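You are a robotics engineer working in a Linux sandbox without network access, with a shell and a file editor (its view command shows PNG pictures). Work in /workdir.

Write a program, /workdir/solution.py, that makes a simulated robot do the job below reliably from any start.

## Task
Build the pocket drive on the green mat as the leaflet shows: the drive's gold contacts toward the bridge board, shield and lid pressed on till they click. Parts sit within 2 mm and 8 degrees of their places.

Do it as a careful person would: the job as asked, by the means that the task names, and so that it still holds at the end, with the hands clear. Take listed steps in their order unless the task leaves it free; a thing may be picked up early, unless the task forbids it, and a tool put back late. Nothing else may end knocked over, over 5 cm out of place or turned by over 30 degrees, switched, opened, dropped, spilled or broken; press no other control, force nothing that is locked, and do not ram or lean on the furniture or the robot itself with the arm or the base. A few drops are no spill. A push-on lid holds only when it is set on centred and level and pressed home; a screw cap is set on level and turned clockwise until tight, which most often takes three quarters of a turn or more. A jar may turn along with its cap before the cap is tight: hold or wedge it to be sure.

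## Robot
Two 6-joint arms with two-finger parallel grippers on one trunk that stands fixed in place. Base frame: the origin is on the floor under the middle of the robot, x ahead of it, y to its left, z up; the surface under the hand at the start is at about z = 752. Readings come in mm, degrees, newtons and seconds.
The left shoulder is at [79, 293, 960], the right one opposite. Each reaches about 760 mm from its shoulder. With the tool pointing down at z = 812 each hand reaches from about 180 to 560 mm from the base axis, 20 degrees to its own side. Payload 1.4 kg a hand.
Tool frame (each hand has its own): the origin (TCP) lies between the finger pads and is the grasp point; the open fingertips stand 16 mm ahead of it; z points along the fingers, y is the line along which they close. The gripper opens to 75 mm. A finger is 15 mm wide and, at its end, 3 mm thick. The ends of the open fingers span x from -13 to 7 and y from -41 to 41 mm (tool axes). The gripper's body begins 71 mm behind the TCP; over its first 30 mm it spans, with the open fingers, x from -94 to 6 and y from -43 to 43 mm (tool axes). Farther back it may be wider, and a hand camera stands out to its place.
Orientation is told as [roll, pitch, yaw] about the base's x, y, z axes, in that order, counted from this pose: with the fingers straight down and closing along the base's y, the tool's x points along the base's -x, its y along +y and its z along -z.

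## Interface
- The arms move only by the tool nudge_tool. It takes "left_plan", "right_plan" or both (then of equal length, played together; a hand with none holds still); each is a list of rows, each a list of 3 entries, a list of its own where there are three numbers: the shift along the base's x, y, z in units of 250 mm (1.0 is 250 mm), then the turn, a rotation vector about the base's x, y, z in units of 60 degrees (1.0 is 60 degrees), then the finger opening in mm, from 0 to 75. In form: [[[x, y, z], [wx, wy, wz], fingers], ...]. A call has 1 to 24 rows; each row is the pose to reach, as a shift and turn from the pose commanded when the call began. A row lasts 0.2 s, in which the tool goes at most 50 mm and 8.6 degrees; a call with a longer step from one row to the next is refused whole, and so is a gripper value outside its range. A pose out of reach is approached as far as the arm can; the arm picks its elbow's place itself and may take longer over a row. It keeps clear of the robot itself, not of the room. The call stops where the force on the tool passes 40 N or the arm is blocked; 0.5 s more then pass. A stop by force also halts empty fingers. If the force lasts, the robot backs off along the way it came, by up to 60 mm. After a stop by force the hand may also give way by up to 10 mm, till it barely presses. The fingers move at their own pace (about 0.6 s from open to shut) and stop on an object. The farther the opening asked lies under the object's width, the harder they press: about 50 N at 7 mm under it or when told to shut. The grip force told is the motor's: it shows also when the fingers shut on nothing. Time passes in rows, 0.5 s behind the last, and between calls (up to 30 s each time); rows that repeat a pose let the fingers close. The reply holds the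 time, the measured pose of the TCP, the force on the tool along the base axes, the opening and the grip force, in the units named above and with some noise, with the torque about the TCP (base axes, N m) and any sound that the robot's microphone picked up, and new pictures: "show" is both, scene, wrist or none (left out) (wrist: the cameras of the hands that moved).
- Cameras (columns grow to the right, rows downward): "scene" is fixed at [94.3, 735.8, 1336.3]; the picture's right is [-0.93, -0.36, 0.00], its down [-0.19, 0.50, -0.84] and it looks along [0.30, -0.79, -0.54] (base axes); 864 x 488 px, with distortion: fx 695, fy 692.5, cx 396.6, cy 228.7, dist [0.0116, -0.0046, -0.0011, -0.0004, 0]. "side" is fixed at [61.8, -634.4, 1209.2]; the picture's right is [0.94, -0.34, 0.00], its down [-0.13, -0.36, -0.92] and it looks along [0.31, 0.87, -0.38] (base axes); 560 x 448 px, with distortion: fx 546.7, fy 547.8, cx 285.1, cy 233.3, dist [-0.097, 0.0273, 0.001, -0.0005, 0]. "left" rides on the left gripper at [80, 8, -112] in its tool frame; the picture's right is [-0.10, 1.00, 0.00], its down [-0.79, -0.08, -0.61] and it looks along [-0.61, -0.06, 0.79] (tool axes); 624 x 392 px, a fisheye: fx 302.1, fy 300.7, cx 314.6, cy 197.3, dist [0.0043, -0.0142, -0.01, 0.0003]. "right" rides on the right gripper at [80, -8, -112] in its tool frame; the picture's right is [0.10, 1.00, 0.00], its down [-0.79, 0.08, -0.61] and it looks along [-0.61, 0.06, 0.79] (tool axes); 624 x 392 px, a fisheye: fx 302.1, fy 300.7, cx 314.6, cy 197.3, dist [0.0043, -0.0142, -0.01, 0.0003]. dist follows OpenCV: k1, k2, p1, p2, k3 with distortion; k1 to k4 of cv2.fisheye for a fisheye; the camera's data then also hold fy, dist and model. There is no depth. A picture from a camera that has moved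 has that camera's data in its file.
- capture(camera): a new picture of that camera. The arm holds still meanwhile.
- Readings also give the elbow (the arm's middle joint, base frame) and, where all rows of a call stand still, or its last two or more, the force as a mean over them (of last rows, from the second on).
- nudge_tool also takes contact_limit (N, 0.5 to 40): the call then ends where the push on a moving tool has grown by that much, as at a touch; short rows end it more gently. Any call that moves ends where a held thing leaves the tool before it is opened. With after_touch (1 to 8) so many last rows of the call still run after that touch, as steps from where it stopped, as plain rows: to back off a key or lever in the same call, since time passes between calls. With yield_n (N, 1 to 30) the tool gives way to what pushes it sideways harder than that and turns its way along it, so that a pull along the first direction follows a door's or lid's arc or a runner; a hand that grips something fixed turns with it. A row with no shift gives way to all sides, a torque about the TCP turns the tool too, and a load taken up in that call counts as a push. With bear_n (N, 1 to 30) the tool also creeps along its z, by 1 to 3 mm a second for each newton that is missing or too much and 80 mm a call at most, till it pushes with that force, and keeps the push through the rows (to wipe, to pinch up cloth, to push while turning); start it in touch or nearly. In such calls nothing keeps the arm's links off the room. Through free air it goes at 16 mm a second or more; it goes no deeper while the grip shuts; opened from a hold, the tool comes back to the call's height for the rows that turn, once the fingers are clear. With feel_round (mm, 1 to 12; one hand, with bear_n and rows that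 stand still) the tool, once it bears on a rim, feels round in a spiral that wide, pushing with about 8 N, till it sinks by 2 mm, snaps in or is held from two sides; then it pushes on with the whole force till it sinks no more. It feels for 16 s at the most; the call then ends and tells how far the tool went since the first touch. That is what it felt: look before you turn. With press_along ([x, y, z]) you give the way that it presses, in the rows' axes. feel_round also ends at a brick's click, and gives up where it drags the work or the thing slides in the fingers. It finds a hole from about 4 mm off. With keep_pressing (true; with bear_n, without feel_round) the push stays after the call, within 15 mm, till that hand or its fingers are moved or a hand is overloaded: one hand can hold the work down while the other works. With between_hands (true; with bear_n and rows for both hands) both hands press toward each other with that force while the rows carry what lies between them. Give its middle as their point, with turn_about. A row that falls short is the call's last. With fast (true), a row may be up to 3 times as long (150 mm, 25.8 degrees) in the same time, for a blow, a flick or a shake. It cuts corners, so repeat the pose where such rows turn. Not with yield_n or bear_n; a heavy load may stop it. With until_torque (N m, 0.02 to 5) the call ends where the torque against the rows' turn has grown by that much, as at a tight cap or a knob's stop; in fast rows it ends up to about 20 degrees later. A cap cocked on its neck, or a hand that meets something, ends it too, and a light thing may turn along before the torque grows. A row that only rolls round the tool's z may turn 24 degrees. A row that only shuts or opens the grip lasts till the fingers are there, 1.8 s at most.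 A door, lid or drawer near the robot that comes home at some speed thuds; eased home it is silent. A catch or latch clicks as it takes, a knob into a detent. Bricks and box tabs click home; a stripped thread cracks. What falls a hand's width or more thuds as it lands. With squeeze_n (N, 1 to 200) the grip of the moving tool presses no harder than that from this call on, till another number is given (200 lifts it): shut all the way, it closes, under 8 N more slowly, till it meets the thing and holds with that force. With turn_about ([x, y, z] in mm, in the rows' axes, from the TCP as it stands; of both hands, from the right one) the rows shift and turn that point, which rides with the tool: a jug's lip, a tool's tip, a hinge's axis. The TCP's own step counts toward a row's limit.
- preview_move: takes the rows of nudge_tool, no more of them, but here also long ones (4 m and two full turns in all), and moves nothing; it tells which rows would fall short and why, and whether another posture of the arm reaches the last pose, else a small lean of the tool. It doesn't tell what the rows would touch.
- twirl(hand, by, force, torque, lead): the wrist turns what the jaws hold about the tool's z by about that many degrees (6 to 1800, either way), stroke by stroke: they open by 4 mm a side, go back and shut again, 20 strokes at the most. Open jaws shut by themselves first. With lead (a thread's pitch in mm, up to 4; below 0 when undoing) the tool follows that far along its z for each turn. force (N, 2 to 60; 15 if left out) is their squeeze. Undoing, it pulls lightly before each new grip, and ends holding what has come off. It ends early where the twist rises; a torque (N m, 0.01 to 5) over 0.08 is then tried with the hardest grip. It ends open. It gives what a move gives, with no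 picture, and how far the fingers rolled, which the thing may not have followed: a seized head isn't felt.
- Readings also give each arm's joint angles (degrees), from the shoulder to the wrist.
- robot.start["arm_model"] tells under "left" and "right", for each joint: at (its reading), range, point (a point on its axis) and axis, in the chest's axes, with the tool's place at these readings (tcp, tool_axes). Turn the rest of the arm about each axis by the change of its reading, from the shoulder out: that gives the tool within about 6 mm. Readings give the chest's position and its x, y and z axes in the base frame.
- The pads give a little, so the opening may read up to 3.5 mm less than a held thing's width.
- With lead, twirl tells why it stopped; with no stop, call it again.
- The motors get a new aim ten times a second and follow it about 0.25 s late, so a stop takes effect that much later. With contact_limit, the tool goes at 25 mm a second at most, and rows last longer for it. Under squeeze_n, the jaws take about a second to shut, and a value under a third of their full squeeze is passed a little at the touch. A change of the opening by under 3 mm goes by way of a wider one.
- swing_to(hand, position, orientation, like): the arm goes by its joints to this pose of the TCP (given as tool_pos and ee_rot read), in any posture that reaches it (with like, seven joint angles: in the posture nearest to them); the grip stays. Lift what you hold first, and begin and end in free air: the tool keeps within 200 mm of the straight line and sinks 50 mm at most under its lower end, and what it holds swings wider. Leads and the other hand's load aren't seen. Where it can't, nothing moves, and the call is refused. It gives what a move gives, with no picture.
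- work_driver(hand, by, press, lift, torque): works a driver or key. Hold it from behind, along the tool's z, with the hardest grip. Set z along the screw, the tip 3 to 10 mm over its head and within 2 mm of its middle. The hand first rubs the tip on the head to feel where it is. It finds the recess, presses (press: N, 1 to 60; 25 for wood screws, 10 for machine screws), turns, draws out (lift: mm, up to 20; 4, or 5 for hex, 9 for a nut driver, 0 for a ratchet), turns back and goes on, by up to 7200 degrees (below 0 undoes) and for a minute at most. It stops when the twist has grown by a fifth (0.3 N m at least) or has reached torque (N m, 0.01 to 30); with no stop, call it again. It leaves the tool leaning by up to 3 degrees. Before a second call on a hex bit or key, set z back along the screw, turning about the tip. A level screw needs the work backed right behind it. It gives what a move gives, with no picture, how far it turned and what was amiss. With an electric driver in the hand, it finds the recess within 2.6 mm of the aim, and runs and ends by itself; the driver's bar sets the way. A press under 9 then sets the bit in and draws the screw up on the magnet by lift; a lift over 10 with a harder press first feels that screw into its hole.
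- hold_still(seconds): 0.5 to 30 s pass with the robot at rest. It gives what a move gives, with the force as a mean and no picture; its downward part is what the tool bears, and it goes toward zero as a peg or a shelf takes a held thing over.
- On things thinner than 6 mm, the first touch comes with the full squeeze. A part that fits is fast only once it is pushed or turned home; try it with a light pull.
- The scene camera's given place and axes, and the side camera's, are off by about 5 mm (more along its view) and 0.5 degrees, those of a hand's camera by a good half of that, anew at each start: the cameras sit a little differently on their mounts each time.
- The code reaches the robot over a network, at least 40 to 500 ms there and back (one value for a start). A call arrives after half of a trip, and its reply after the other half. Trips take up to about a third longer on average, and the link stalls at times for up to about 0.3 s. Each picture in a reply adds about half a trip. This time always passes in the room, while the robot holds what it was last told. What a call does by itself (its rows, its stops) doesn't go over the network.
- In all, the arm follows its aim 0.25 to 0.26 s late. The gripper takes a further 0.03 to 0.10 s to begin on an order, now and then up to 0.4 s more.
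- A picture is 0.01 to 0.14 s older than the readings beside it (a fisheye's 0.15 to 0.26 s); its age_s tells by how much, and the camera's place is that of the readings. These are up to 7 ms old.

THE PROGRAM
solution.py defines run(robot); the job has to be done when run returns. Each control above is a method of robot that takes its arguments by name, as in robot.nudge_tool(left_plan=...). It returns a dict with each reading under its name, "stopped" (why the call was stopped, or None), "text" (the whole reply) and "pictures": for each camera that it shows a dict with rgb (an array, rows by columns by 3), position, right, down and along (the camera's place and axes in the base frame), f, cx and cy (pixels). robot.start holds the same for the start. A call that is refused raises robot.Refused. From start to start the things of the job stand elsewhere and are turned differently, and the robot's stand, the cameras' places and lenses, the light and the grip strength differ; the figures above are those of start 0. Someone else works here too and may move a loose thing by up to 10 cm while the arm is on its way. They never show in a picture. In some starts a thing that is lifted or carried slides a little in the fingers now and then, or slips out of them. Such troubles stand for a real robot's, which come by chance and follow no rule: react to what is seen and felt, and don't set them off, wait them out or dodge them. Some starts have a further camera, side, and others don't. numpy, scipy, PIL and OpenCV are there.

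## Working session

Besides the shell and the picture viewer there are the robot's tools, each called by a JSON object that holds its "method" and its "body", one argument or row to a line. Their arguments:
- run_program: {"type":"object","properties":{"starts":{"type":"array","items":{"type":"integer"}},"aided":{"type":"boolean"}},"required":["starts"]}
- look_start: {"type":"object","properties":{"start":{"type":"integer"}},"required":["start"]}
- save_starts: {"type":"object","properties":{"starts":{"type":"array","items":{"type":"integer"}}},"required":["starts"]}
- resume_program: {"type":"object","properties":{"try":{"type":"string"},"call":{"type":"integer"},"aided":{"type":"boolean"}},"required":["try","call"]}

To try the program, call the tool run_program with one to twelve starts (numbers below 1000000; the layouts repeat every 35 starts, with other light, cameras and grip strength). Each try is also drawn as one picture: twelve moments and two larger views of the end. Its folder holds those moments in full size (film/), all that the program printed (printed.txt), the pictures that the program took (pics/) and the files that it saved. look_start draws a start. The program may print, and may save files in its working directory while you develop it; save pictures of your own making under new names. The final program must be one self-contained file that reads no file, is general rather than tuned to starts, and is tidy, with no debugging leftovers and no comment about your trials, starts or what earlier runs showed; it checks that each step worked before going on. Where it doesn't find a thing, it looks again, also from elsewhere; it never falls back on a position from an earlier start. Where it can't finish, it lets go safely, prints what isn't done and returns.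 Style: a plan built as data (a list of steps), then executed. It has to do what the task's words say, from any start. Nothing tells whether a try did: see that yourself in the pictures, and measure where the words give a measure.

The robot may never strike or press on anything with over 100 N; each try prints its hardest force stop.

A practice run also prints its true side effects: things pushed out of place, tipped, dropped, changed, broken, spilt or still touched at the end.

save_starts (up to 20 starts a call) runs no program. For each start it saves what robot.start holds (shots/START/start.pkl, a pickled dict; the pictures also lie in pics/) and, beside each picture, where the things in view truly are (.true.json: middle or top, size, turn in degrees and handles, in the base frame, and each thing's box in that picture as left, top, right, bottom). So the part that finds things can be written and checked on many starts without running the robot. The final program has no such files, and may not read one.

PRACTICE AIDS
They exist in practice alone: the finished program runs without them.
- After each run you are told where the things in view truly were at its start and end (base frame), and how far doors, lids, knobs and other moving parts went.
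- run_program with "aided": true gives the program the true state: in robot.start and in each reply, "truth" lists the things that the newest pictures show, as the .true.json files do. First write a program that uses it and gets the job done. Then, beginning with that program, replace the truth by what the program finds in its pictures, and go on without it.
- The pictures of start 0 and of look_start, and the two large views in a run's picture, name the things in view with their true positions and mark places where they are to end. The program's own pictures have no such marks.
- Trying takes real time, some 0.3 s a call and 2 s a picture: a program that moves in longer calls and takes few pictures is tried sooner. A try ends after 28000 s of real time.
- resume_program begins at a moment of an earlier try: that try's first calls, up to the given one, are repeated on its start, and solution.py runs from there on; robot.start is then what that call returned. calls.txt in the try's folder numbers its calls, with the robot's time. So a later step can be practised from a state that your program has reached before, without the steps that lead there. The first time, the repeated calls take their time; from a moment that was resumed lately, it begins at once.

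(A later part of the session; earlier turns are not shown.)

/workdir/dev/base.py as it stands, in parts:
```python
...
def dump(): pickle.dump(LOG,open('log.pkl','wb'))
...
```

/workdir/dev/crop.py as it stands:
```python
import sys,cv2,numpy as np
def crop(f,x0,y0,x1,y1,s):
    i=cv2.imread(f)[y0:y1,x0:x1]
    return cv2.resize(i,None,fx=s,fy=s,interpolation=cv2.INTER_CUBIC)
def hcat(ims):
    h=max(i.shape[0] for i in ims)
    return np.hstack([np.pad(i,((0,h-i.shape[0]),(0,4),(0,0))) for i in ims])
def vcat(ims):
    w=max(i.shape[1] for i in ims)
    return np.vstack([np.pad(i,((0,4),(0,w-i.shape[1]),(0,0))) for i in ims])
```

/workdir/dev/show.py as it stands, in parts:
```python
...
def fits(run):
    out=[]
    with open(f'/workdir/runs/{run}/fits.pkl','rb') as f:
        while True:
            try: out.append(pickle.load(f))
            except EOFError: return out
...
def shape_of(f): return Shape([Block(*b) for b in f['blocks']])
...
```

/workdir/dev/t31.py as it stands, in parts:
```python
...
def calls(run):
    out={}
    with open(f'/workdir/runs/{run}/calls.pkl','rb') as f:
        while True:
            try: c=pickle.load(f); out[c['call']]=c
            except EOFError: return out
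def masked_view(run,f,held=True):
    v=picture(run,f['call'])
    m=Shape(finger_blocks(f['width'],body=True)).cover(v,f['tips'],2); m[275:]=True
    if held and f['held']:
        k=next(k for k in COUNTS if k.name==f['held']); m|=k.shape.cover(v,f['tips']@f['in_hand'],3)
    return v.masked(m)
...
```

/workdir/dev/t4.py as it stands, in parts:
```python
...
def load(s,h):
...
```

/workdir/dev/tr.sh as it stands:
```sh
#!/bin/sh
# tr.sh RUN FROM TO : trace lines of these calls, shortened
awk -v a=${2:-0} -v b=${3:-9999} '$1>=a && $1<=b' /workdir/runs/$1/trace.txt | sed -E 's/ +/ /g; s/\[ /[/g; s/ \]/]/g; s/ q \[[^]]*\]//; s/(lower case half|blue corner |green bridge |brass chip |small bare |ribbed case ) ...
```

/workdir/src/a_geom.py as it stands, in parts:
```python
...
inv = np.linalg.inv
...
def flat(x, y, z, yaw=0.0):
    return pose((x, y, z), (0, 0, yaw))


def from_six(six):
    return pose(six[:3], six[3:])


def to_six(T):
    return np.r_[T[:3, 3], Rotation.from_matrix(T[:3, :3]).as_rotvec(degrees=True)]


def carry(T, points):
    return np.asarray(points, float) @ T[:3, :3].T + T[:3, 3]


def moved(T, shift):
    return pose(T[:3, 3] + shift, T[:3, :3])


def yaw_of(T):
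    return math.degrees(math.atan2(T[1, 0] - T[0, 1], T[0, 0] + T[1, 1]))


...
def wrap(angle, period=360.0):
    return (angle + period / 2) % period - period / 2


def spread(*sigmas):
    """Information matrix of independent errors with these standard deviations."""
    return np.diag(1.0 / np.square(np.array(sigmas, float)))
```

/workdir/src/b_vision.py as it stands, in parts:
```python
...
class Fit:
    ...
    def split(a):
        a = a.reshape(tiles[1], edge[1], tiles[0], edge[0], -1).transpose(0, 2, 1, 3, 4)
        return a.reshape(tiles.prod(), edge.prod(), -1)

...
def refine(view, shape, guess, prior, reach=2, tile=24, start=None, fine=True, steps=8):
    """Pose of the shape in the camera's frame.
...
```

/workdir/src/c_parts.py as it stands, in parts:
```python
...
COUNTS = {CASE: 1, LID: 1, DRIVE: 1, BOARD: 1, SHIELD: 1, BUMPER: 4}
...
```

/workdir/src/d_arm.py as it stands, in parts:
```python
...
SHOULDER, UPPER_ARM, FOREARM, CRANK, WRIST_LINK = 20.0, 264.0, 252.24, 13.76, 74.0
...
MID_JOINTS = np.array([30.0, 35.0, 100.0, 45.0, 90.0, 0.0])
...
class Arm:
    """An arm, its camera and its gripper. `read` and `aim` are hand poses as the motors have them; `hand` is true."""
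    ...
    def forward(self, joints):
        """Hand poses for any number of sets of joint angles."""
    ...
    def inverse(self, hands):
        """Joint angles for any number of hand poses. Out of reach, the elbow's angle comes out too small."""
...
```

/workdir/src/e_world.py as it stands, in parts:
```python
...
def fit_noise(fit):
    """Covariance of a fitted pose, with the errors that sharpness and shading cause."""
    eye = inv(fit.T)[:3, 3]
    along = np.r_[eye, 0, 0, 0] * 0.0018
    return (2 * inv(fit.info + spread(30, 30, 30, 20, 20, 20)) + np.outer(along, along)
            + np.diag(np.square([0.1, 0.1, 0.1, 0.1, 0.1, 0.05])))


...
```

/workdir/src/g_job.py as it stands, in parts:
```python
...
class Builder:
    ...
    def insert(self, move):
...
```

View /workdir/view/s1.png

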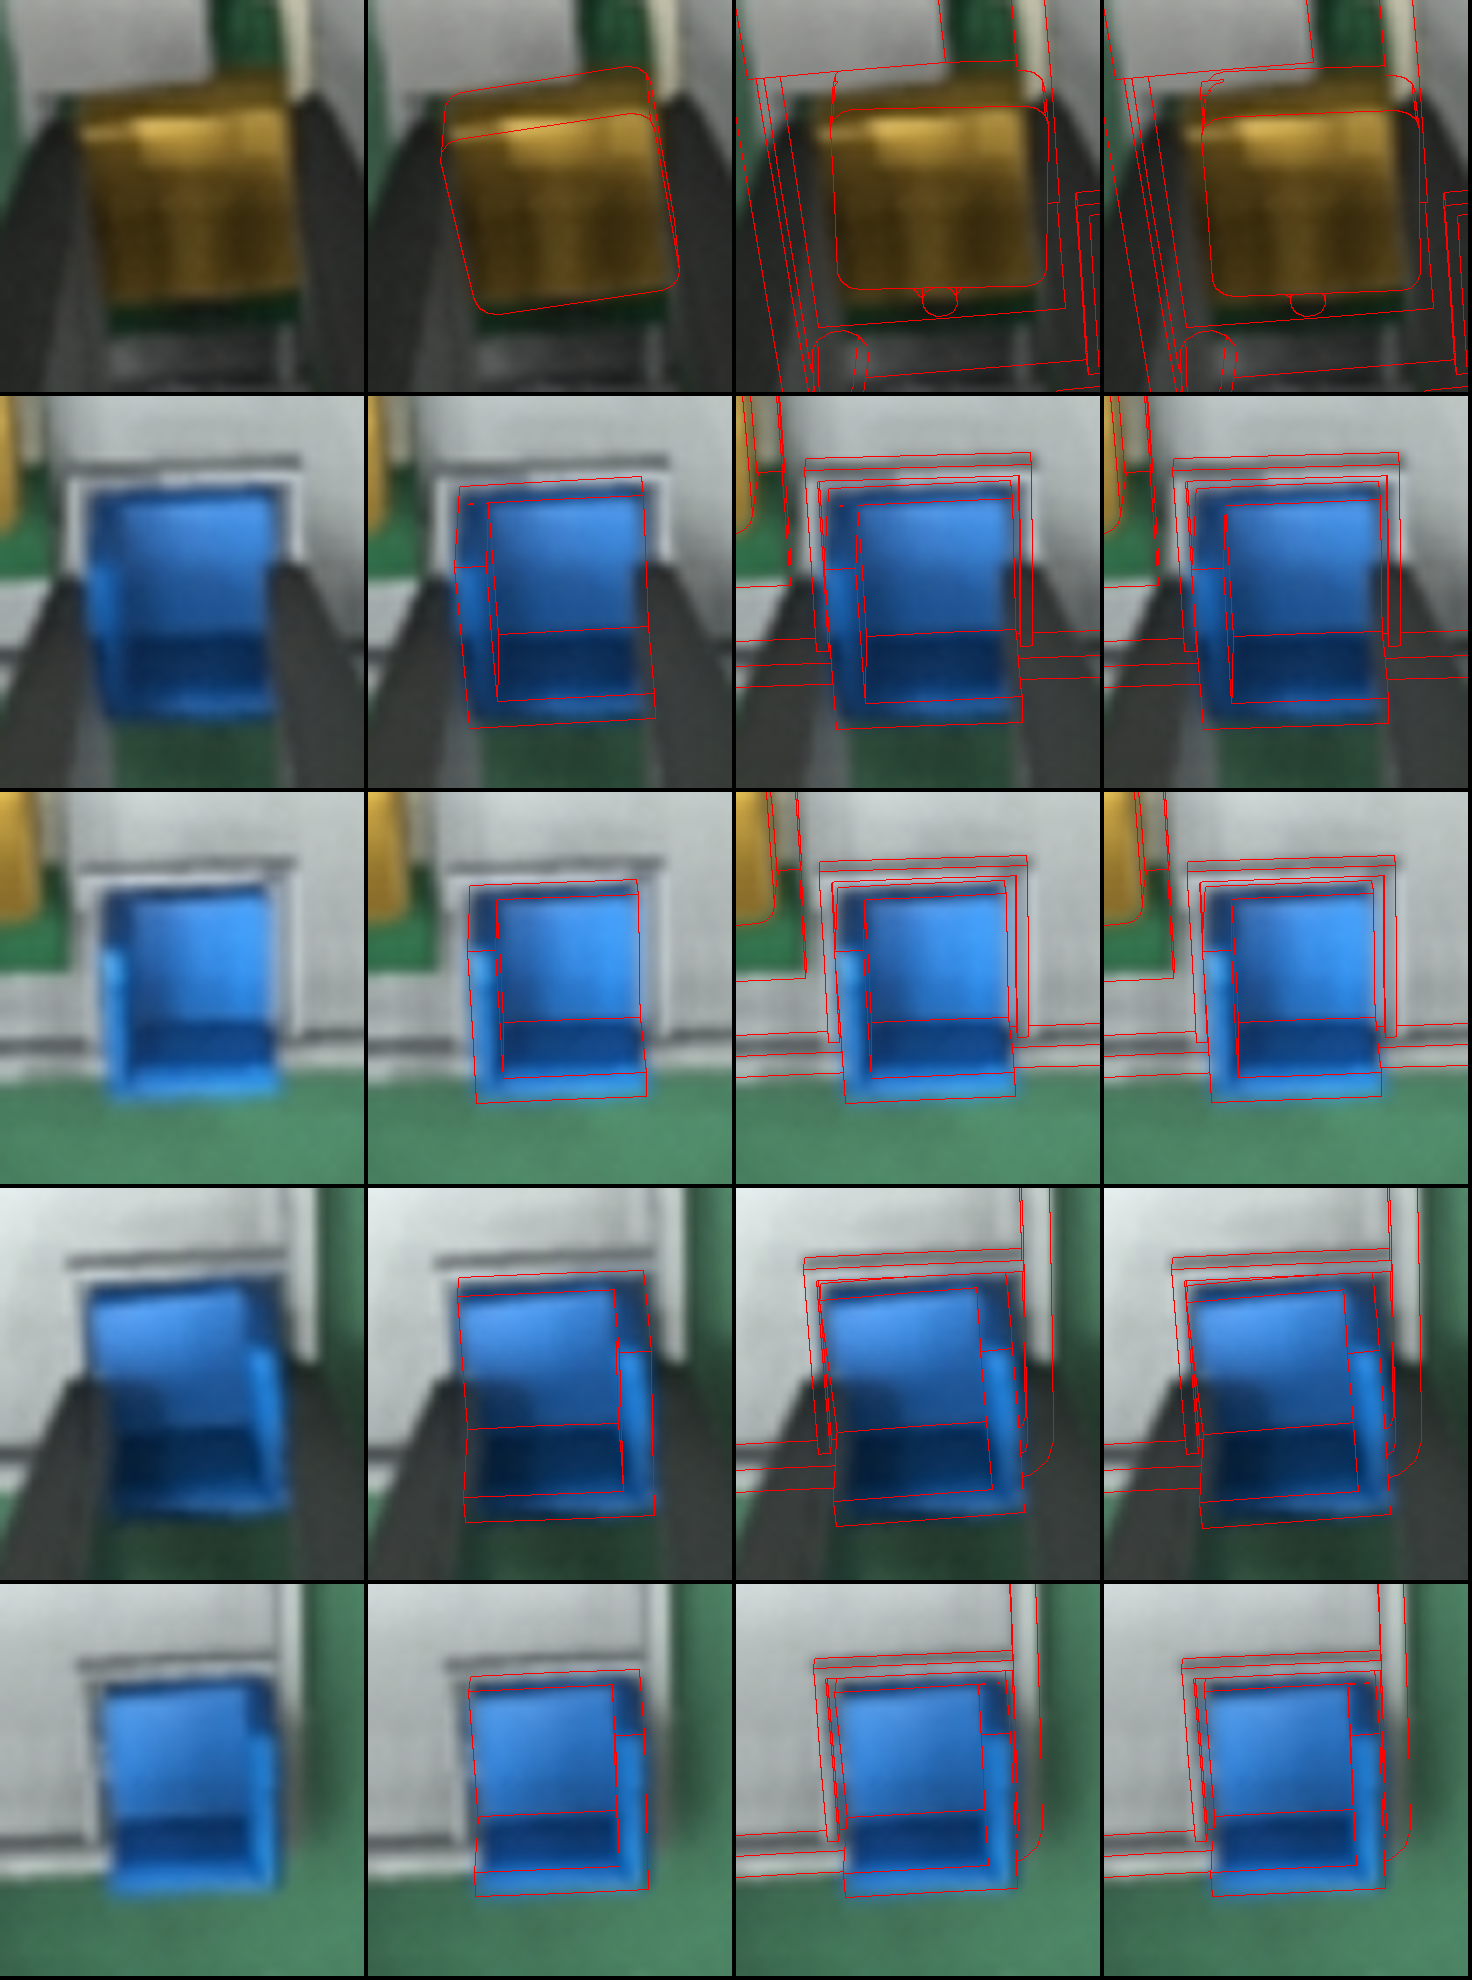

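```bash
cd /workdir/dev && cat > tt.py <<'EOF'
"""tt.py RUN from to word... : truth of things in the case frame at each call with a picture"""
from t31 import *
run=sys.argv[1]; a,b=map(int,sys.argv[2:4]); words=sys.argv[4:]
C=calls(run); last=None
for n,c in C.items():
    tr=c['reply'].get('truth') or []
    if not a<=n<=b or not tr: continue
    case=next((t for t in tr if t['name']=='lower case half'),None); out=[]
    for t in tr:
        if any(w in t['name'] for w in words) and t['name'].split()[0] not in('parts','donor','board','burnt'):
            p=np.array(t['centre'],float)
            if case and math.dist(p[:2],case['centre'][:2])<62: q=carry(inv(flat(*case['centre'],case['yaw'])),p); s=f"in {q[0]:.1f},{q[1]:.1f}"
            elif math.dist(p[:2],c['hand'][:2,3])<30: s=f"{p[0]:.0f},{p[1]:.0f}"
            else: continue
            out.append(f"{t['name'].split()[-1]} {s} t{t['tilt']} z{t['foot_top_z'][0]-752:.0f}-{t['foot_top_z'][1]-752:.0f}")
    s=' | '.join(out)
    if s!=last: print(n,s,'F',c['reply'][c['arm']+'_force'])
    last=s
EOF
python tt.py 017_start5 62 78 bumper; python tt.py 017_start5 40 180 "bridge" shield | cut -c1-90 | awk '{k=$5$6$11$12} k!=p{print} {p=k}'; cd ..; W=150 V="truth" dev/tr.sh 017_start5 62 74; python -c "
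import sys; sys.path.insert(0,'dev')
from t31 import *
print(calls('017_start5')[69]['reply']['truth'][0])"
```

```text
62  F [-0.7, 0.0, -1.1]
63 bumper 529,249 t0 z0-12 F [0.5, 0.0, 0.9]
66 bumper 528,248 t0 z0-12 F [1.5, -0.1, 3.2]
67 bumper 528,249 t0 z10-22 F [0.6, 0.0, -1.3]
68 bumper in -9.8,1.0 t0 z16-29 F [-1.2, 2.4, 0.3]
69 bumper in -11.2,0.7 t1 z2-15 F [-1.8, 1.0, 6.6]
70 bumper in -46.2,22.0 t1 z5-18 F [0.1, 0.2, 1.1]
71 bumper in -46.5,23.4 t6 z3-17 F [-2.0, 3.5, 5.8]
72 bumper in -45.3,21.5 t6 z3-17 F [-1.3, 1.8, 4.8]
73 bumper in -45.7,22.9 t7 z3-17 F [-2.0, 1.7, 6.0]
74 bumper in -46.5,23.4 t11 z2-17 F [-2.1, 4.3, 6.2]
40 board in 42.0,-1.2 t0 z12-21 F [-0.3, 0.5, 0.1]
41 board in 42.5,-0.3 t1 z4-13 F [0.4, 0.5, 2.4]
42 board in 41.7,0.2 t14 z3-16 F [0.3, 1.2, -0.1]
43 board in 42.5,-0.3 t0 z4-13 F [0.4, 0.5, -0.6]
45 board in 42.5,-0.3 t0 z4-13 | shield 421,141 t0 z14-20 F [3.1, -1.0, -0.5]
49 board in 42.5,-0.3 t0 z4-13 | shield 421,141 t2 z14-21 F [3.1, -0.5, 3.4]
50 board in 42.5,-0.3 t0 z4-13 | shield 420,141 t2 z24-31 F [0.1, -0.1, -1.1]
51 board in 42.5,-0.3 t0 z4-13 | shield in -10.1,-3.4 t2 z27-34 F [-1.0, 2.0, 0.5]
52 board in 42.5,-0.3 t0 z4-13 | shield in -10.8,-0.7 t2 z15-22 F [-0.6, 0.7, 1.6]
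53 board in 42.5,-0.3 t0 z4-13 | shield in -10.3,0.2 t1 z2-9 F [-0.3, -0.5, 6.1]
54 board in 42.5,-0.3 t0 z4-13 | shield in 41.2,7.4 t1 z12-18 F [-0.4, 0.0, 1.5]
55 board in 42.5,-0.3 t1 z4-13 | shield in 41.2,7.4 t1 z6-13 F [-0.5, -1.0, 4.2]
56 board in 43.0,0.6 t0 z4-13 | shield in 41.7,8.2 t0 z6-13 F [-1.9, 2.4, 1.4]
60 board in 43.0,0.6 t1 z4-13 | shield in 41.7,8.2 t1 z6-13 F [-2.2, 1.9, 7.9]
61 board in 43.0,0.6 t0 z4-13 | shield in 41.7,8.2 t0 z6-13 F [1.2, -3.4, -1.0]
69 board in 43.0,0.6 t0 z4-13 | shield in 41.7,8.2 t0 z6-12 F [-1.8, 1.0, 6.6]
71 board in 43.0,0.6 t0 z4-13 | shield in 41.7,8.2 t0 z6-13 F [-2.0, 3.5, 5.8]
86 board in 42.5,-0.3 t0 z4-13 | shield in 42.6,7.7 t0 z6-12 F [-0.6, 1.0, 7.2]
89 board in 42.5,-0.3 t0 z4-13 | shield in 42.6,7.7 t0 z6-13 F [-1.1, 2.4, 1.1]
102 board in 42.5,-0.3 t0 z4-13 | shield in 42.6,7.7 t0 z6-12 F [-0.4, -1.5, 6.7]
105 board in 42.5,-0.3 t0 z4-13 | shield in 42.6,7.7 t0 z6-13 F [-2.5, -1.4, 7.6]
125 board in 43.4,-0.1 t0 z4-13 | shield in 42.0,7.6 t0 z6-12 F [-1.0, -1.5, 5.2]
128 board in 43.4,-0.1 t2 z4-13 | shield in 42.0,7.6 t2 z6-13 F [-0.6, 0.2, 7.8]
130 board in 42.1,-0.4 t0 z4-13 | shield in 42.0,7.6 t0 z6-13 F [-0.4, -0.5, -1.7]
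143 board in 42.1,-0.4 t0 z4-13 | shield in 42.0,7.6 t0 z6-12 F [1.1, -1.1, 0.1]
144 board in 42.1,-0.4 t0 z4-13 | shield in 42.0,7.6 t0 z6-13 F [-2.5, 2.1, 3.3]
160 board in 43.4,-0.1 t18 z2-17 | shield in 43.3,8.0 t18 z5-16 F [0.9, -0.5, 3.5]
161 board in 43.4,-0.8 t26 z1-18 | shield in 43.4,7.2 t26 z4-17 F [-1.6, -1.7, 9.5]
162 board in 44.8,0.3 t37 z1-20 | shield in 44.7,8.4 t37 z4-18 F [-1.6, -0.1, 14.1]
163 board in 43.9,0.8 t19 z2-17 | shield in 43.8,8.9 t19 z5-16 F [-0.4, 1.0, 1.0]
166 board in 44.1,-0.0 t20 z2-17 | shield in 43.2,7.7 t20 z5-16 F [0.7, 0.6, 0.3]
167 board in 44.1,-0.0 t24 z2-18 | shield in 44.0,7.2 t24 z5-16 F [-0.1, 0.1, 4.5]
168 board in 44.9,-0.6 t31 z1-19 | shield in 44.0,7.2 t31 z4-18 F [-1.0, -0.2, 11.0]
169 board in 44.9,-0.6 t39 z1-20 | shield in 44.9,6.6 t39 z4-19 F [-2.2, 0.5, 13.9]
170 board in 44.9,-0.6 t39 z1-20 | shield in 44.9,6.6 t39 z5-19 F [-2.0, 3.2, 25.9]
171 board in 45.5,0.3 t39 z1-20 | shield in 45.4,7.5 t39 z4-18 F [-3.7, 2.5, 28.5]
172 board in 45.5,0.3 t33 z2-20 | shield in 44.6,8.0 t33 z5-19 F [-0.9, -0.1, -0.9]
62 . l 210.00 [314.4 -24.8 778.6 -150.1] miss [0. 1.1 -1.6] F [-0.7 0. -1.1] w 75.10 0.00 PIC 
62 update case [0.09 -0.99 0.19 0.25 0.36 0.25] 5.01 0.33 0.97
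62 fitted chip shield [-0.15 -0.13 0. -0.02 -0. 0.27] 0.71 1.00
62 result chip shield [-0.15 -0.13 0. -0.02 -0. 0.27]
62 ===== bumper 1 into its pocket
62 move left bumper [3. 0. 6.4 0. 0. 0.] [346.03 -108.79 754.37 -0. -0. -149.91] 0.64 True
63 . l 216.20 [545.1 251.7 781.1 -58.9] miss [0.4 1.4 2.1] F [0.5 0. 0.9] w 75.10 0.20 PIC 
63 update bumper [0.11 -0.25 -1.99 -0.55 -0.71 -1.12] 2.33 0.35 1.00
63 pick bumper [543.11 253.77 751.99 0. 0. -59.49] moved 0.29 0.71 doubt 0.74
64 . l 219.20 [544.6 252.2 779.8 -58.6] miss [-1. 1.4 -0.8] F [-4.8 0.5 0.1] w 25.10 0.00 
65 . l 221.20 [544.7 250.9 759.1 -59.3] miss [0.4 0.7 2.5] F [-1.5 -0.6 -0.1] w 25.10 0.00 
66 . l 222.70 [544.4 251.3 758.4 -59.3] miss [0.1 1. 1.8] F [1.5 -0.1 3.2] w 12.00 27.50 
66 gripped [0.24 -0.07 0.69 0.02 -0.04 0.2] 12.00
67 . l 224.00 [544.1 251.3 768.9 -59.3] miss [-0.1 1.1 -1.6] F [0.6 0. -1.3] w 12.00 27.10 PIC 
67 held bumper [0.63 0.07 -0. -0. -0. -0.11] 0.41 0.69
68 . l 228.70 [344.9 -68.7 776.7 -149.6] miss [-0.9 0.4 1.4] F [-1.2 2.4 0.3] w 12.00 27.00 PIC 
68 held bumper [0.52 0.07 -0. -0. -0. -0.31] 0.29 0.68
68 update case [-0.85 0.61 0.65 0.21 -0.16 -0.25] 3.65 0.28 0.94
69 . l 231.70 [346.2 -69.1 760.9 -149.6] miss [-0.1 0.2 4.6] F [-1.8 1. 6.6] w 12.00 26.90 PIC 
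69 update case [-0.23 -0.58 0.04 -0.09 -0.16 0.01] 1.45 0.34 0.92
69 touch [0.8 0.39 -0.41 0.02 0.11 -0.04] pressing 2.87
69 held bumper [0.47 0.09 -0. -0. -0. -0.22] 0.33 0.68
70 . l 235.20 [344.3 -110.8 766.4 -150.1] miss [0.4 0.6 1.6] F [0.1 0.2 1.1] w 12.00 26.70 PIC 
70 update case [-0.42 0.89 1.74 0.84 -0.31 -0.08] 21.46 0.35 0.90
70 hover [-1.31 0.18 3.66 0.05 0.38 -0.33]
71 . l 238.70 [344.7 -110.5 761.4 -149.8] miss [1. 1.1 4.4] F [-2. 3.5 5.8] w 12.00 26.60 PIC 
71 update case [0.25 -0.45 -0.4 0.61 -0.51 0.18] 11.20 0.33 0.91
71 landed bumper 0 [-0.07 0.48 1.07 0.12 0.36 -0.28] pressing 2.74
72 . l 242.20 [344.5 -110.5 762.6 -149.6] miss [0.9 1.4 5.7] F [-1.3 1.8 4.8] w 12.00 26.90 PIC 
72 update case [-0.08 1.01 0.38 0.51 -0.26 -0.15] 7.48 0.35 0.89
72 landed bumper 1 [-1.56 -0.17 1.38 -0.06 0.19 0.12] pressing 4.05
73 . l 245.70 [344.3 -110.8 761.8 -149.5] miss [1.1 1.4 4.9] F [-2. 1.7 6.] w 12.00 26.50 PIC 
73 update case [-0.13 0.15 -0.16 0.54 -0.28 -0.03] 6.58 0.34 0.90
73 landed bumper 2 [-0.26 -0.1 1.07 -0.03 0.24 0.11] pressing 3.24
74 . l 249.10 [344.3 -111.1 761.1 -149.5] miss [1.1 1.4 4.1] F [-2.1 4.3 6.2] w 12.00 26.90 PIC 
74 update case [0.26 -0.17 -0.03 0.54 -0.24 0.19] 7.08 0.34 0.90
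74 landed bumper 3 [0.34 0.27 0.16 0.01 0.56 -0.08] pressing 2.42
{'name': 'lower case half', 'centre': [330.0, -60.0, 758.0], 'size': [110.0, 64.0, 12.0], 'yaw': 120.0, 'tilt': 0, 'foot_top_z': [752.0, 764.0]}
```

```bash
cd /workdir/dev && python tt.py 017_start7 30 62 bridge shield | cut -c1-110; cd ..; grep -E "touch|hover|landed|held|deeper|move|gripped|heard|result" runs/017_start7/trace.txt | awk '$1>=22 && $1<=62' | sed -E 's/ +/ /g; s/\[ /[/g; s/ \]/]/g' | cut -c1-120; n=$(grep "===== lid" runs/017_start4/trace.txt | cut -d' ' -f1); W=200 dev/tr.sh 017_start4 $n $((n+9))
```

```text
30 board 348,64 t1 z21-30 F [-0.4, -0.1, 1.6]
31 board 346,65 t0 z0-9 F [-0.8, 2.0, 4.6]
35  F [2.3, 0.8, -0.1]
36 board 346,65 t0 z0-9 F [1.0, 1.5, 1.0]
40 board 346,65 t1 z0-9 F [2.3, 3.7, 2.8]
41 board 346,64 t1 z10-19 F [1.6, 4.1, -0.4]
42 board in -12.8,2.0 t2 z21-31 F [2.4, -0.4, 0.0]
43 board in -9.9,1.6 t2 z2-12 F [0.8, 0.1, 3.0]
45 board in -9.9,1.6 t1 z2-11 F [-2.2, -1.2, 6.0]
46 board in 43.6,0.2 t0 z11-20 F [-0.5, -0.8, 0.9]
47 board in 43.6,0.2 t0 z4-13 F [4.1, 1.6, 5.7]
48 board in 43.4,-1.6 t0 z4-13 F [-0.5, 0.5, -0.2]
52 board in 43.4,-1.6 t0 z4-13 | shield 315,183 t0 z14-20 F [2.3, 4.9, -0.3]
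57 board in 43.4,-1.6 t0 z4-13 | shield 315,185 t1 z17-24 F [-1.2, -4.5, 0.5]
58 board in 43.4,-1.6 t0 z4-13 | shield 315,184 t1 z26-33 F [-0.4, -1.7, -0.9]
59 board in 43.4,-1.6 t0 z4-13 | shield in -5.7,2.0 t1 z36-43 F [-3.7, -1.4, 1.3]
60 board in 43.4,-1.6 t0 z4-13 | shield in -9.5,3.7 t1 z26-33 F [-0.4, -0.5, 0.6]
61 board in 43.4,-1.6 t0 z4-13 | shield in -10.7,2.9 t1 z4-11 F [0.8, -0.1, 2.5]
62 board in 43.6,-0.6 t0 z4-13 | shield in -10.7,2.9 t1 z4-11 F [3.0, 0.8, 4.9]
23 move left bridge board [3.9 -7.8 4.4 0. 0. 90.] [344. 70. 752. 0. 0. 180.] 7.28 False
24 pick bridge board [359.78 189.54 765.77 0. 0. -88.73] moved 0.43 0.10 doubt 0.47
28 gripped [-0.49 -0.31 0.23 -0.09 -0.23 0.01] 11.40
29 held bridge board [-0.03 0.58 -0. 0. 0. -0.02] 0.42 0.57
30 held bridge board [0.06 0.7 -0. -0. 0. 0.18] 0.44 0.57
33 move right bridge board [3.9 -7.8 4.4 -0. -0. -90.] [459.45 -81.48 756.21 0. 0. 99.39] 0.74 True
37 pick bridge board [342.27 68.54 752. 0. 0. 179.97] moved 0.83 0.24 doubt 0.60
40 gripped [-0.26 0.46 0.17 0.07 0.08 0.29] 11.80
41 held bridge board [0.3 -0.28 0. -0. -0. -1.38] 0.37 0.75
42 held bridge board [0.19 -0.21 0. -0. -0. -1.59] 0.34 0.76
45 touch [0.13 -0.41 -3.51 -0.19 0.1 -0.3] pressing 2.75
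45 held bridge board [0.16 1.5 -0. -0. 0. -0.67] 0.26 0.75
46 hover [0.67 -0.12 7.77 -0.11 -0.05 0.23]
47 landed bridge board 0 [0.55 -0.1 0.54 0.04 -0.05 0.02] pressing 0.80
50 result bridge board [0.28 -0.17 -0. 0.12 -0. 0.74]
50 move right chip shield [0. 0. 2.8 0. 0. 90.] [451.57 -83.33 758.21 0. 0. -80.61] 4.27 True
52 pick chip shield [310.15 188.09 766.09 0. 0. 91.43] moved 0.95 0.40 doubt 0.97
57 gripped [0.54 -0.31 1.05 0.03 -0.14 0.28] 13.80
58 held chip shield [-0.13 1.25 0. 0. 0. -0.16] 0.41 0.58
60 held chip shield [-0.18 1.03 0. 0. 0. -0.32] 0.40 0.59
158 . l 503.20 [419.7 6.3 777.9 -30.7] miss [1.2 -0.4 -1.4] F [-0.9 -0.3 -0.2] w 74.90 0.10 PIC 
158 update case [0.33 -0.09 1.06 -1.38 -0.19 -0.01] 24.95 0.41 1.00
158 fitted drive [-0.14 0.21 -0. 0.08 -0.49 0.39] 0.43 1.00
158 truth half 417,11 y149 t0 z0 | drive in -11.3,1.4 y0 t0 z6
158 result drive [-0.14 0.21 -0. 0.08 -0.49 0.39]
158 ===== lid on
158 move right lid [0. 0. 4. 0. 0. 180.] [409.54 12.72 757.97 0. 0. 149.02] 0.70 True
159 . l 508.40 [418.6 7.3 787.9 -30.6] miss [0.1 0.6 -2.8] F [0.8 0.3 -1.6] w 74.90 0.00 
160 . l 512.00 [296.1 386.3 954.7 -1.3] miss [1.6 2.3 0.4] F [1.8 0.4 1.2] w 74.90 0.10 
161 . r 517.80 [520.2 -261.7 778.1 -101.7] miss [0.2 -0.5 1.6] F [-0.1 0.4 0.3] w 75.30 0.00 PIC 
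161 update lid [-1.2 0.18 -0.22 0.23 -0.23 0.03] 1.73 0.35 1.00
161 pick lid [519.54 -262.14 752. 0. 0. 78.4] moved 0.71 0.01 doubt 0.35
161 truth lid 541,-176 y-102 t0 z0
162 . r 519.90 [520.2 -261.2 778. -101.7] miss [0.1 -0.5 1.4] F [-0.2 -0.1 -0.1] w 75.30 0.00 
163 . r 522.00 [520.1 -262.4 756.2 -101.7] miss [0.6 -0.7 1.7] F [-0.6 -1. 0.6] w 75.30 0.10 
164 . r 526.00 [519.9 -262.2 754.4 -101.6] miss [0.4 -0.5 -0.1] F [-1.2 -0.3 0.5] w 0.10 26.50 
164 gripped [0.17 0.65 0.22 0.08 -0.09 -0.13] 0.10
165 . r 527.50 [519.9 -262.4 754.5 -101.6] miss [0.4 -0.7 0.] F [0.5 0.3 0.6] w 74.60 0.00 
166 . r 528.80 [520.1 -262.9 773.7 -101.7] miss [0.5 -1.1 -2.8] F [-0.9 -1.3 -1.2] w 74.60 0.10 
166 TROUBLE the fingers did not close on the lid as they should
166 move right lid [0. 0. 4. 0. 0. 180.] [409.55 12.71 757.97 0. 0. 149.03] 0.40 True
167 . r 533.20 [519.3 -261.7 778.2 -101.4] miss [-0. -0.1 1.8] F [0.1 0.5 0.9] w 74.60 0.10 PIC 
167 update lid [0.56 0.2 0.04 0.2 -0.35 -0.] 0.43 0.35 1.00
167 pick lid [519.39 -261.75 752. 0. 0. 78.44] moved 0.41 0.05 doubt 0.34
167 truth lid 541,-176 y-102 t0 z0
```

```bash
cd /workdir/dev && S=1 C=2 BOX="(0,0,624,392)" python show.py 017_start4 161 161p; grep -E "lid" ../runs/017_start4/trace.txt | awk '$1<40' | cut -c1-140 | head -20; cd ..; W=170 dev/tr.sh 017_start7 59 76 | grep -v "update case" | cut -c1-150
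```

```text
6 identify lid 522.00 -263.00 ((0.41 6799 80))
6 update lid [ 0.    0.    1.4   0.66 -0.51  0.  ] 0.89 0.41 0.98
18 found lid True [ 520.35 -262.43  752.01   79.9 ]
21     truth half 600,-28 y123 t0 z0 | lid 541,-176 y-102 t0 z0
59 . r 207.50 [468.4 -130.4 785.1 14.7] miss [1.5 0.5 0.2] F [-3.7 -1.4 1.3] w 13.80 29.20 
60 . r 209.80 [467.1 -134.8 775.6 9.2] miss [0.1 -1.1 2.4] F [-0.4 -0.5 0.6] w 13.80 29.40 PIC 
60 held chip shield [-0.18 1.03 0. 0. 0. -0.32] 0.40 0.59
61 . r 212.90 [468.1 -134.2 754.1 9.9] miss [0.6 -0.3 1.2] F [0.8 -0.1 2.5] w 13.80 28.70 PIC 
62 . r 214.50 [468. -134.4 753.6 9.9] miss [0.5 -0.5 2.7] F [3. 0.8 4.9] w 13.80 29.80 PIC 
63 . r 216.10 [468.2 -134.8 753.2 9.9] miss [0.7 -0.9 4.3] F [4.9 1.9 8.2] w 13.80 28.90 PIC 
63 touch [0.01 0.71 -4.4 0.36 -0. -0.02] pressing 2.59
63 held chip shield [-0.17 -1.48 0. 0. 0. -0.37] 0.34 0.57
64 . r 219.60 [452.1 -85.2 763.4 9.9] miss [-0.9 -2.4 2.] F [-2.3 -2.2 1.] w 13.80 29.00 PIC 
64 hover [2.22 -1.14 5.88 0.13 0.08 0.03]
65 . r 223.10 [452.6 -82.2 759.3 10.] miss [-0.9 -0.2 6.] F [-2.1 -1.7 6.6] w 13.80 29.10 PIC 
65 landed chip shield 0 [-0.94 -0.75 1.74 0.02 0.14 0.05] pressing 4.17
65 truth half 471,-128 y100 t0 z0 | shield in 43.3,9.6 y-1 t1 z9
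66 . r 226.50 [452.7 -82.1 759.2 9.8] miss [-1.1 0.2 5.8] F [2.1 0.7 6.] w 13.80 29.00 PIC 
66 landed chip shield 1 [-1.58 -1.35 1.25 -0.12 0.19 0.39] pressing 4.04
66 truth half 472,-128 y99 t0 z0 | shield in 44.3,11.2 y0 t1 z9
67 . r 229.90 [454.7 -81.6 760. 9.4] miss [0.2 0.9 6.6] F [3.2 1.5 8.2] w 13.80 29.10 PIC 
67 landed chip shield 2 [-1.56 0.65 2.64 -0.1 0.53 0.08] pressing 4.83
67 truth half 472,-128 y99 t0 z0 | shield in 43.8,8.2 y0 t2 z10
68 . r 233.40 [453.3 -83.4 759.4 9.6] miss [-1.4 -0.4 6.1] F [0. -0.3 5.1] w 13.80 28.80 PIC 
68 landed chip shield 3 [0.23 -1.26 1.63 -0.13 0.42 0.25] pressing 4.25
68 truth half 472,-128 y99 t0 z0 | shield in 42.2,10.5 y0 t1 z9
69 . r 237.00 [455.6 -81.1 761.8 9.2] miss [0.5 1.8 8.5] F [-2.2 -1.9 9.5] w 13.80 28.90 PIC 
69 landed chip shield 4 [-2.12 1.62 4.71 0.04 0.65 -0.13] pressing 6.70
69 truth half 472,-128 y99 t0 z0 | shield in 44.7,7.1 y0 t2 z12
70 . r 240.60 [454.4 -82.6 760. 9.1] miss [-0.4 1.1 6.6] F [3.6 1.7 10.] w 13.80 29.10 PIC 
70 landed chip shield 5 [-0.53 -0.15 2.32 -0.2 0.45 -0.1] pressing 4.83
70 truth half 472,-128 y99 t0 z0 | shield in 43.0,9.4 y0 t1 z10
71 . r 244.20 [454.4 -82.9 760.2 9.2] miss [-0.5 1. 6.8] F [-2.4 -1.7 6.4] w 13.80 29.60 PIC 
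71 landed chip shield 6 [-0.23 -0.42 2.19 -0.24 0.4 0.09] pressing 5.01
71 truth half 472,-128 y99 t0 z0 | shield in 43.0,9.4 y0 t1 z10
72 . r 247.80 [456. -81.5 761.7 9.2] miss [0.9 2.5 8.4] F [3.6 2.5 12.3] w 13.80 28.90 PIC 
72 landed chip shield 7 [-1.64 1.52 4.62 0.33 0.74 0.33] pressing 6.58
72 truth half 472,-128 y98 t0 z0 | shield in 44.5,7.9 y1 t2 z12
73 . r 251.30 [454.3 -82. 759.9 9.] miss [-0.7 2.5 6.5] F [2.1 0.9 7.2] w 13.80 29.40 PIC 
73 landed chip shield 8 [-0.93 -0.75 1.88 -0.13 0.33 0.21] pressing 4.74
73 truth half 472,-128 y98 t0 z0 | shield in 42.8,10.1 y0 t1 z10
74 . r 254.90 [453.4 -83.5 759. 8.8] miss [-1.9 1.4 5.7] F [3. 0.8 8.2] w 13.80 29.30 PIC 
74 landed chip shield 9 [0.46 -1.71 1.32 -0.13 0.33 -0.02] pressing 3.87
74 truth half 472,-128 y98 t0 z0 | shield in 41.8,10.3 y0 t1 z9
75 . r 258.40 [456.7 -82.1 761.6 8.8] miss [0.8 2.6 8.3] F [-0.1 -0.8 12.7] w 13.80 29.40 PIC 
75 landed chip shield 10 [-1.25 1.91 4.84 0.27 0.78 0.07] pressing 6.49
75 truth half 472,-128 y98 t0 z0 | shield in 43.4,7.0 y0 t2 z13
76 . r 261.90 [456.7 -82.1 763. 8.7] miss [1.1 2.9 9.7] F [-0.5 -0.3 11.1] w 13.80 29.70 PIC 
76 landed chip shield 11 [-1.11 1.3 5.08 0.16 0.9 -0.07] pressing 7.86
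76 truth half 472,-128 y98 t0 z0 | shield in 43.5,8.0 y0 t2 z13
76 TROUBLE the chip shield does not go into its place
76 TROUBLE held
76 TROUBLE held
```

View /workdir/view/s1.png

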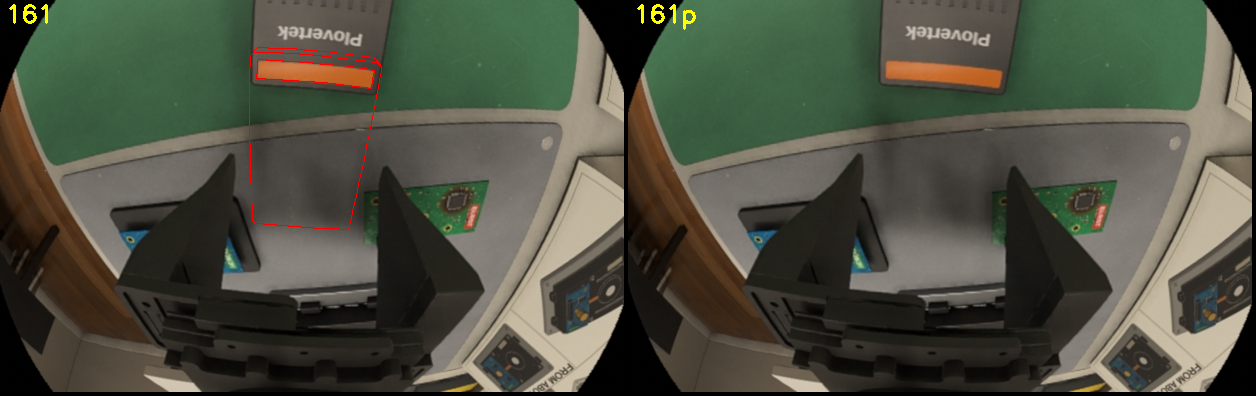

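```bash
cd /workdir/dev && cat > t40.py <<'EOF'
from t31 import *
for run in sys.argv[1:]:
    C=calls(run); F=fits(run); seen=set(); line=''; prev=None
    for f in F:
        if not f['tag'].startswith('held') or f['held'] in('case',): continue
        c=C[f['call']]; P=c['hand']@f['in_hand']; word=f['held'].split()[-1]
        tr=[t for t in c['reply'].get('truth',[]) if word in t['name'] and t['name'].split()[0] not in('parts','donor','burnt','board') and math.dist(t['centre'][:2],P[:2,3])<30]
        if not tr: continue
        t=min(tr,key=lambda t:math.dist(t['centre'][:2],P[:2,3])); k=next(k for k in COUNTS if k.name==f['held'])
        if prev is None or f['call']-prev>5 or word!=pw: line+=f"\n{run[4:]} {f['call']} {f['arm'][0]} {word} q{np.delete(c['reply'][f['arm']+'_joint angles'],2).round().astype(int)}:"
        prev=f['call']; pw=word
        line+=f" {carry(P,(0,0,k.half[2]/2))[2]-np.mean(t['foot_top_z']):.1f}"
    print(line)
EOF
python t40.py 017_start4 017_start5 017_start7 015_start3 015_start1 | cut -c1-120
```

```text
start4 37 l board q[18 48 80 49 90 19]: 1.1 1.2 -0.9
start4 52 l shield q[19 38 96 42 90 20]: 0.5 0.2 -1.1
start4 69 l bumper q[52 67 45 65 90 -2]: -0.2 -1.2 -1.3
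start4 85 r bumper q[ 24  48  80  48  83 -64]: -2.2 -2.3 -0.7
start4 98 r bumper q[ 21  32 110  38  89  85]: -3.2 -3.7 -1.0
start4 122 r bumper q[ 29  61  58  62  90 -34]: -1.6 -2.9
start4 136 l bumper q[ 55  67  44  65  90 -93]: 0.2 -2.9 -1.6
start4 150 l drive q[ 11  52  72  52  90 102]: 0.4 0.8 -0.3 -0.7 -0.3

start5 35 l board q[18 59 60 65 87 23]: 0.0 1.9 -0.5
start5 50 l shield q[20 48 80 56 87 24]: 0.0 2.7 -0.2
start5 67 l bumper q[  9  69  43  72  87 -47]: -0.2 1.0 -0.4
start5 83 l bumper q[ 29  50  80  54  87 102]: 0.2 1.7 -0.9
start5 98 r bumper q[ 50  65  49  69  86 -25]: -0.9 -3.6 -0.9
start5 113 r bumper q[22 61 58 41 93 12]: 0.1 -1.1
start5 122 r bumper q[ 16  63  54  67  86 105]: -4.4 -4.0 -0.9
start5 138 l drive q[ 12  65  49  70  87 106]: -1.0 1.9 1.5 -0.9 0.3 -0.7 -0.5
start5 156 r lid q[ 26  42  95  47  88 -85]: -1.1 1.7 0.1 0.4 0.3 -0.7

start7 29 l board q[ 19  30 111  38  87  20]: 0.5 -0.0
start7 41 r board q[ 57  64  50  65  92 -32]: 0.2 -3.8 -1.0
start7 58 r shield q[  68   73   30   76   91 -113]: -1.7 -6.6 -2.5

start3 34 l board q[ 19  32 107  39  89  30]: -0.0 -0.3 0.0
start3 47 l shield q[ 23  26 117  34  89  33]: 0.6
start3 58 l shield q[ 37  34 108  35  89 -33]: -4.5 -5.8 -1.2
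start3 77 l bumper q[54 42 93 43 89 -3]: 0.5 -1.6 -1.2
start3 91 l bumper q[  47   44   89   44   89 -103]: 0.4 0.3 -0.4
start3 108 l bumper q[ 35  15 136  25  89  74]: -0.3 -2.2 -1.2
start3 125 r bumper q[30 55 67 50 89 -5]: -1.0 -0.9 -1.5
start3 139 l drive q[ 22  42  91  45  89 -58]: 0.8 0.6

start1 37 l board q[28 52 71 55 92 21]: 0.2 0.4 -0.1
start1 50 l shield q[30 43 88 47 93 24]: 0.2 -0.6 -0.4
start1 69 r bumper q[ 24  44  91  48  88 -52]: 0.4 0.4 -0.3
start1 84 r bumper q[22 51 77 54 88 48]: 0.2 0.0
start1 91 r bumper q[ 10  44  89  48  88 -41]: -4.2 -3.7 -14.1
start1 110 l bumper q[ 32  75  28  74  92 104]: -0.6 15.3 -3.0
```

```bash
cd /workdir/dev && cat > t41.py <<'EOF'
"""collect fits with truth -> obs.pkl"""
from t31 import *
NAMES={'case':'lower case half','lid':'ribbed case lid','drive':'small bare drive','bumper':'blue corner bumper','bridge board':'green bridge board','chip shield':'brass chip shield'}
KN={k.name:k for k in COUNTS}
def collect(run):
    C=calls(run); out=[]
    for f in fits(run):
        tag,_,kn=f['tag'].partition(' ')
        if tag not in('measure','hunt') or f['T'] is None or f['misfit']>0.5: continue
        c=C.get(f['call'])
        if c is None or c['arm']!=f['arm']: continue
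        P=f['camera']@f['T']; k=KN[kn]
        tr=[t for t in c['reply'].get('truth',[]) if t['name']==NAMES[kn] and math.dist(t['centre'][:2],P[:2,3])<35 and t['tilt']==0]
        if not tr: continue
        t=min(tr,key=lambda t:math.dist(t['centre'][:2],P[:2,3]))
        if abs(wrap(t['yaw']-yaw_of(P),k.period))>10: continue
        v=masked_view(run,f); sh=shape_of(f)
        fit=refine(v,sh,f['T'],spread(20,20,20,10,10,10) if k.big else spread(20,20,20,1,1,10),reach=1)
        if fit is None or fit.seen<0.25: continue
        out.append(dict(run=run,call=f['call'],arm=f['arm'],kind=kn,T=fit.T,noise=fit_noise(fit),seen=fit.seen,misfit=fit.misfit,read=c['read'],truth=(t['centre'][0],t['centre'][1],t['foot_top_z'][0],yaw_of(P)+wrap(t['yaw']-yaw_of(P),k.period)),told=v.told,tips=f['tips'],held=f['held'],force=c['reply'][f['arm']+'_force'],errors=c['errors'],camera=f['camera'],nblocks=len(f['blocks'])))
    return out
if __name__=='__main__':
    D={r:collect(r) for r in sys.argv[1:]}
    pickle.dump(D,open('obs.pkl','wb')); print({r:len(v) for r,v in D.items()})
EOF
time python t41.py 017_start4 017_start5 017_start7 017_start2 015_start3 015_start1 015_start2 015_start31 014_start0
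```

```text
{'017_start4': 61, '017_start5': 69, '017_start7': 42, '017_start2': 23, '015_start3': 62, '015_start1': 51, '015_start2': 41, '015_start31': 50, '014_start0': 44}
real	2m25.159s
user	2m18.260s
sys	0m5.329s
```

```bash
cd /workdir/dev && cat > t42.py <<'EOF'
from lib import *
from scipy.optimize import least_squares
D=pickle.load(open('obs.pkl','rb'))
class Fake:
    def __init__(s,n): s.start=pickle.load(open(f'/workdir/shots/{n%35}/start.pkl','rb'))
def feats(q):
    a=np.radians([q[1],q[1]+q[2]-CRANK,q[1]+q[2]+q[3]]); s=np.sin(a)
    return s
def cam(arm,q,e,model):
    s=feats(q); d=e[:6].copy(); g=e[15:]
    if 'lin' in model: 
        d+=(q-MID_JOINTS)/60*g[:6]
    if 'grav' in model:
        d[1]+=g[6]*(s[0]-.6)+g[7]*(s[1]-.85); d[2]+=g[8]*(s[1]-.85); d[3]+=g[9]*s[2]
        r=np.radians(q[5]); d[3]+=g[10]*np.cos(r); d[4]+=g[11]*np.sin(r)*arm.side
    else: d[3]+=.9*s[2]
    return moved(arm.forward(q+d),e[12:15])@arm.mount@from_six(e[6:12])
NG=12
def batch(run,model,sg=1.0,small=False):
    arms={n:Arm(Fake(int(run.split('start')[1])),n) for n in('left','right')}
    obs=[o for o in D[run] if small or o['kind'] in('case','lid','drive')]
    keys=sorted({(o['kind'],)+tuple(round(x) for x in o['truth']) for o in obs})
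    for o in obs:
        o['k']=keys.index((o['kind'],)+tuple(round(x) for x in o['truth'])); o['q']=arms[o['arm']].inverse(o['read']); o['a']=int(o['arm']=='right')
        o['W']=np.linalg.cholesky(inv(o['noise']+np.diag([.6,.6,.4,.2,.2,.15])**2)).T
    N=15+NG; sig=np.r_[1,1.3,1.3,2.5,2.5,2.5,3,3,3,.3,.3,.3,2,2,2,[sg]*NG]
    K=np.array([k[1:] for k in keys],float)
    def res(x,raw=False):
        out=[]
        for o in obs:
            P=flat(*(K[o['k']]+x[2*N+4*o['k']:2*N+4*o['k']+4]))
            r=to_six(inv(P)@cam(arms[o['arm']],o['q'],x[o['a']*N:(o['a']+1)*N],model)@o['T'])
            out.append(r if raw else o['W']@r)
        if raw: return np.array(out)
        return np.r_[np.ravel(out),x[:2*N]/np.tile(sig,2),x[2*N:]/np.tile([.4,.4,.15,.4],len(keys))]
    r=least_squares(res,np.zeros(2*N+4*len(keys)),loss='soft_l1',f_scale=2,max_nfev=6)
    return obs,res(r.x,True),r.x[:2*N].reshape(2,N),r.cost
if __name__=='__main__':
  for run in ('017_start4','017_start5','015_start3','017_start7'):
    for model in ('','lin','grav','lin grav'):
        obs,R,e,c=batch(run,model)
        print(run,f'{model:9s}',len(obs),round(c),np.sqrt((R**2).mean(0)))
        if model in('grav',): print('   ',e[:,21:].ravel())
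EOF
time python t42.py
```

```text
017_start4           48 795 [3.11 2.31 1.11 0.85 1.43 0.21]
017_start4 lin       48 570 [1.27 1.09 1.09 0.68 1.05 0.69]
017_start4 grav      48 799 [3.19 2.29 1.12 0.82 1.47 0.21]
    [-0.49 -0.23 -0.09  0.43  0.56 -0.28 -0.01  0.02  0.02  0.22  0.5  -0.27]
017_start4 lin grav  48 711 [1.39 1.42 1.25 0.78 1.47 0.5 ]
017_start5           56 1155 [3.58 1.17 1.93 1.73 1.4  0.25]
017_start5 lin       56 1554 [1.76 1.15 2.71 2.5  1.92 0.39]
017_start5 grav      56 1094 [2.65 1.65 2.25 1.97 1.39 0.25]
    [ 0.    0.05  0.02  0.25 -1.09 -0.56  0.02 -0.07 -0.02  0.03 -0.33 -0.25]
017_start5 lin grav  56 1434 [1.64 1.22 2.6  2.41 1.85 0.4 ]
015_start3           48 684 [1.47 2.3  1.51 0.56 1.16 0.25]
015_start3 lin       48 707 [1.39 1.84 1.43 0.61 1.3  0.3 ]
015_start3 grav      48 674 [1.48 2.14 1.41 0.55 1.19 0.29]
    [-0.   -0.02 -0.    0.09  0.72 -0.47  0.23  0.05  0.03  0.02 -0.16 -0.34]
015_start3 lin grav  48 602 [1.13 1.53 1.29 0.56 1.21 0.3 ]
017_start7           33 185 [1.22 0.74 1.29 0.6  0.7  0.31]
017_start7 lin       33 184 [1.15 0.64 1.24 0.64 0.78 0.32]
017_start7 grav      33 172 [1.23 0.66 1.13 0.6  0.74 0.31]
    [ 0.4   0.06  0.02  0.    0.03  0.64 -0.03  0.06 -0.05 -0.01 -0.23 -0.5 ]
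017_start7 lin grav  33 170 [1.08 0.57 1.11 0.63 0.78 0.32]
real	3m25.035s
user	3m23.881s
sys	0m0.480s
```

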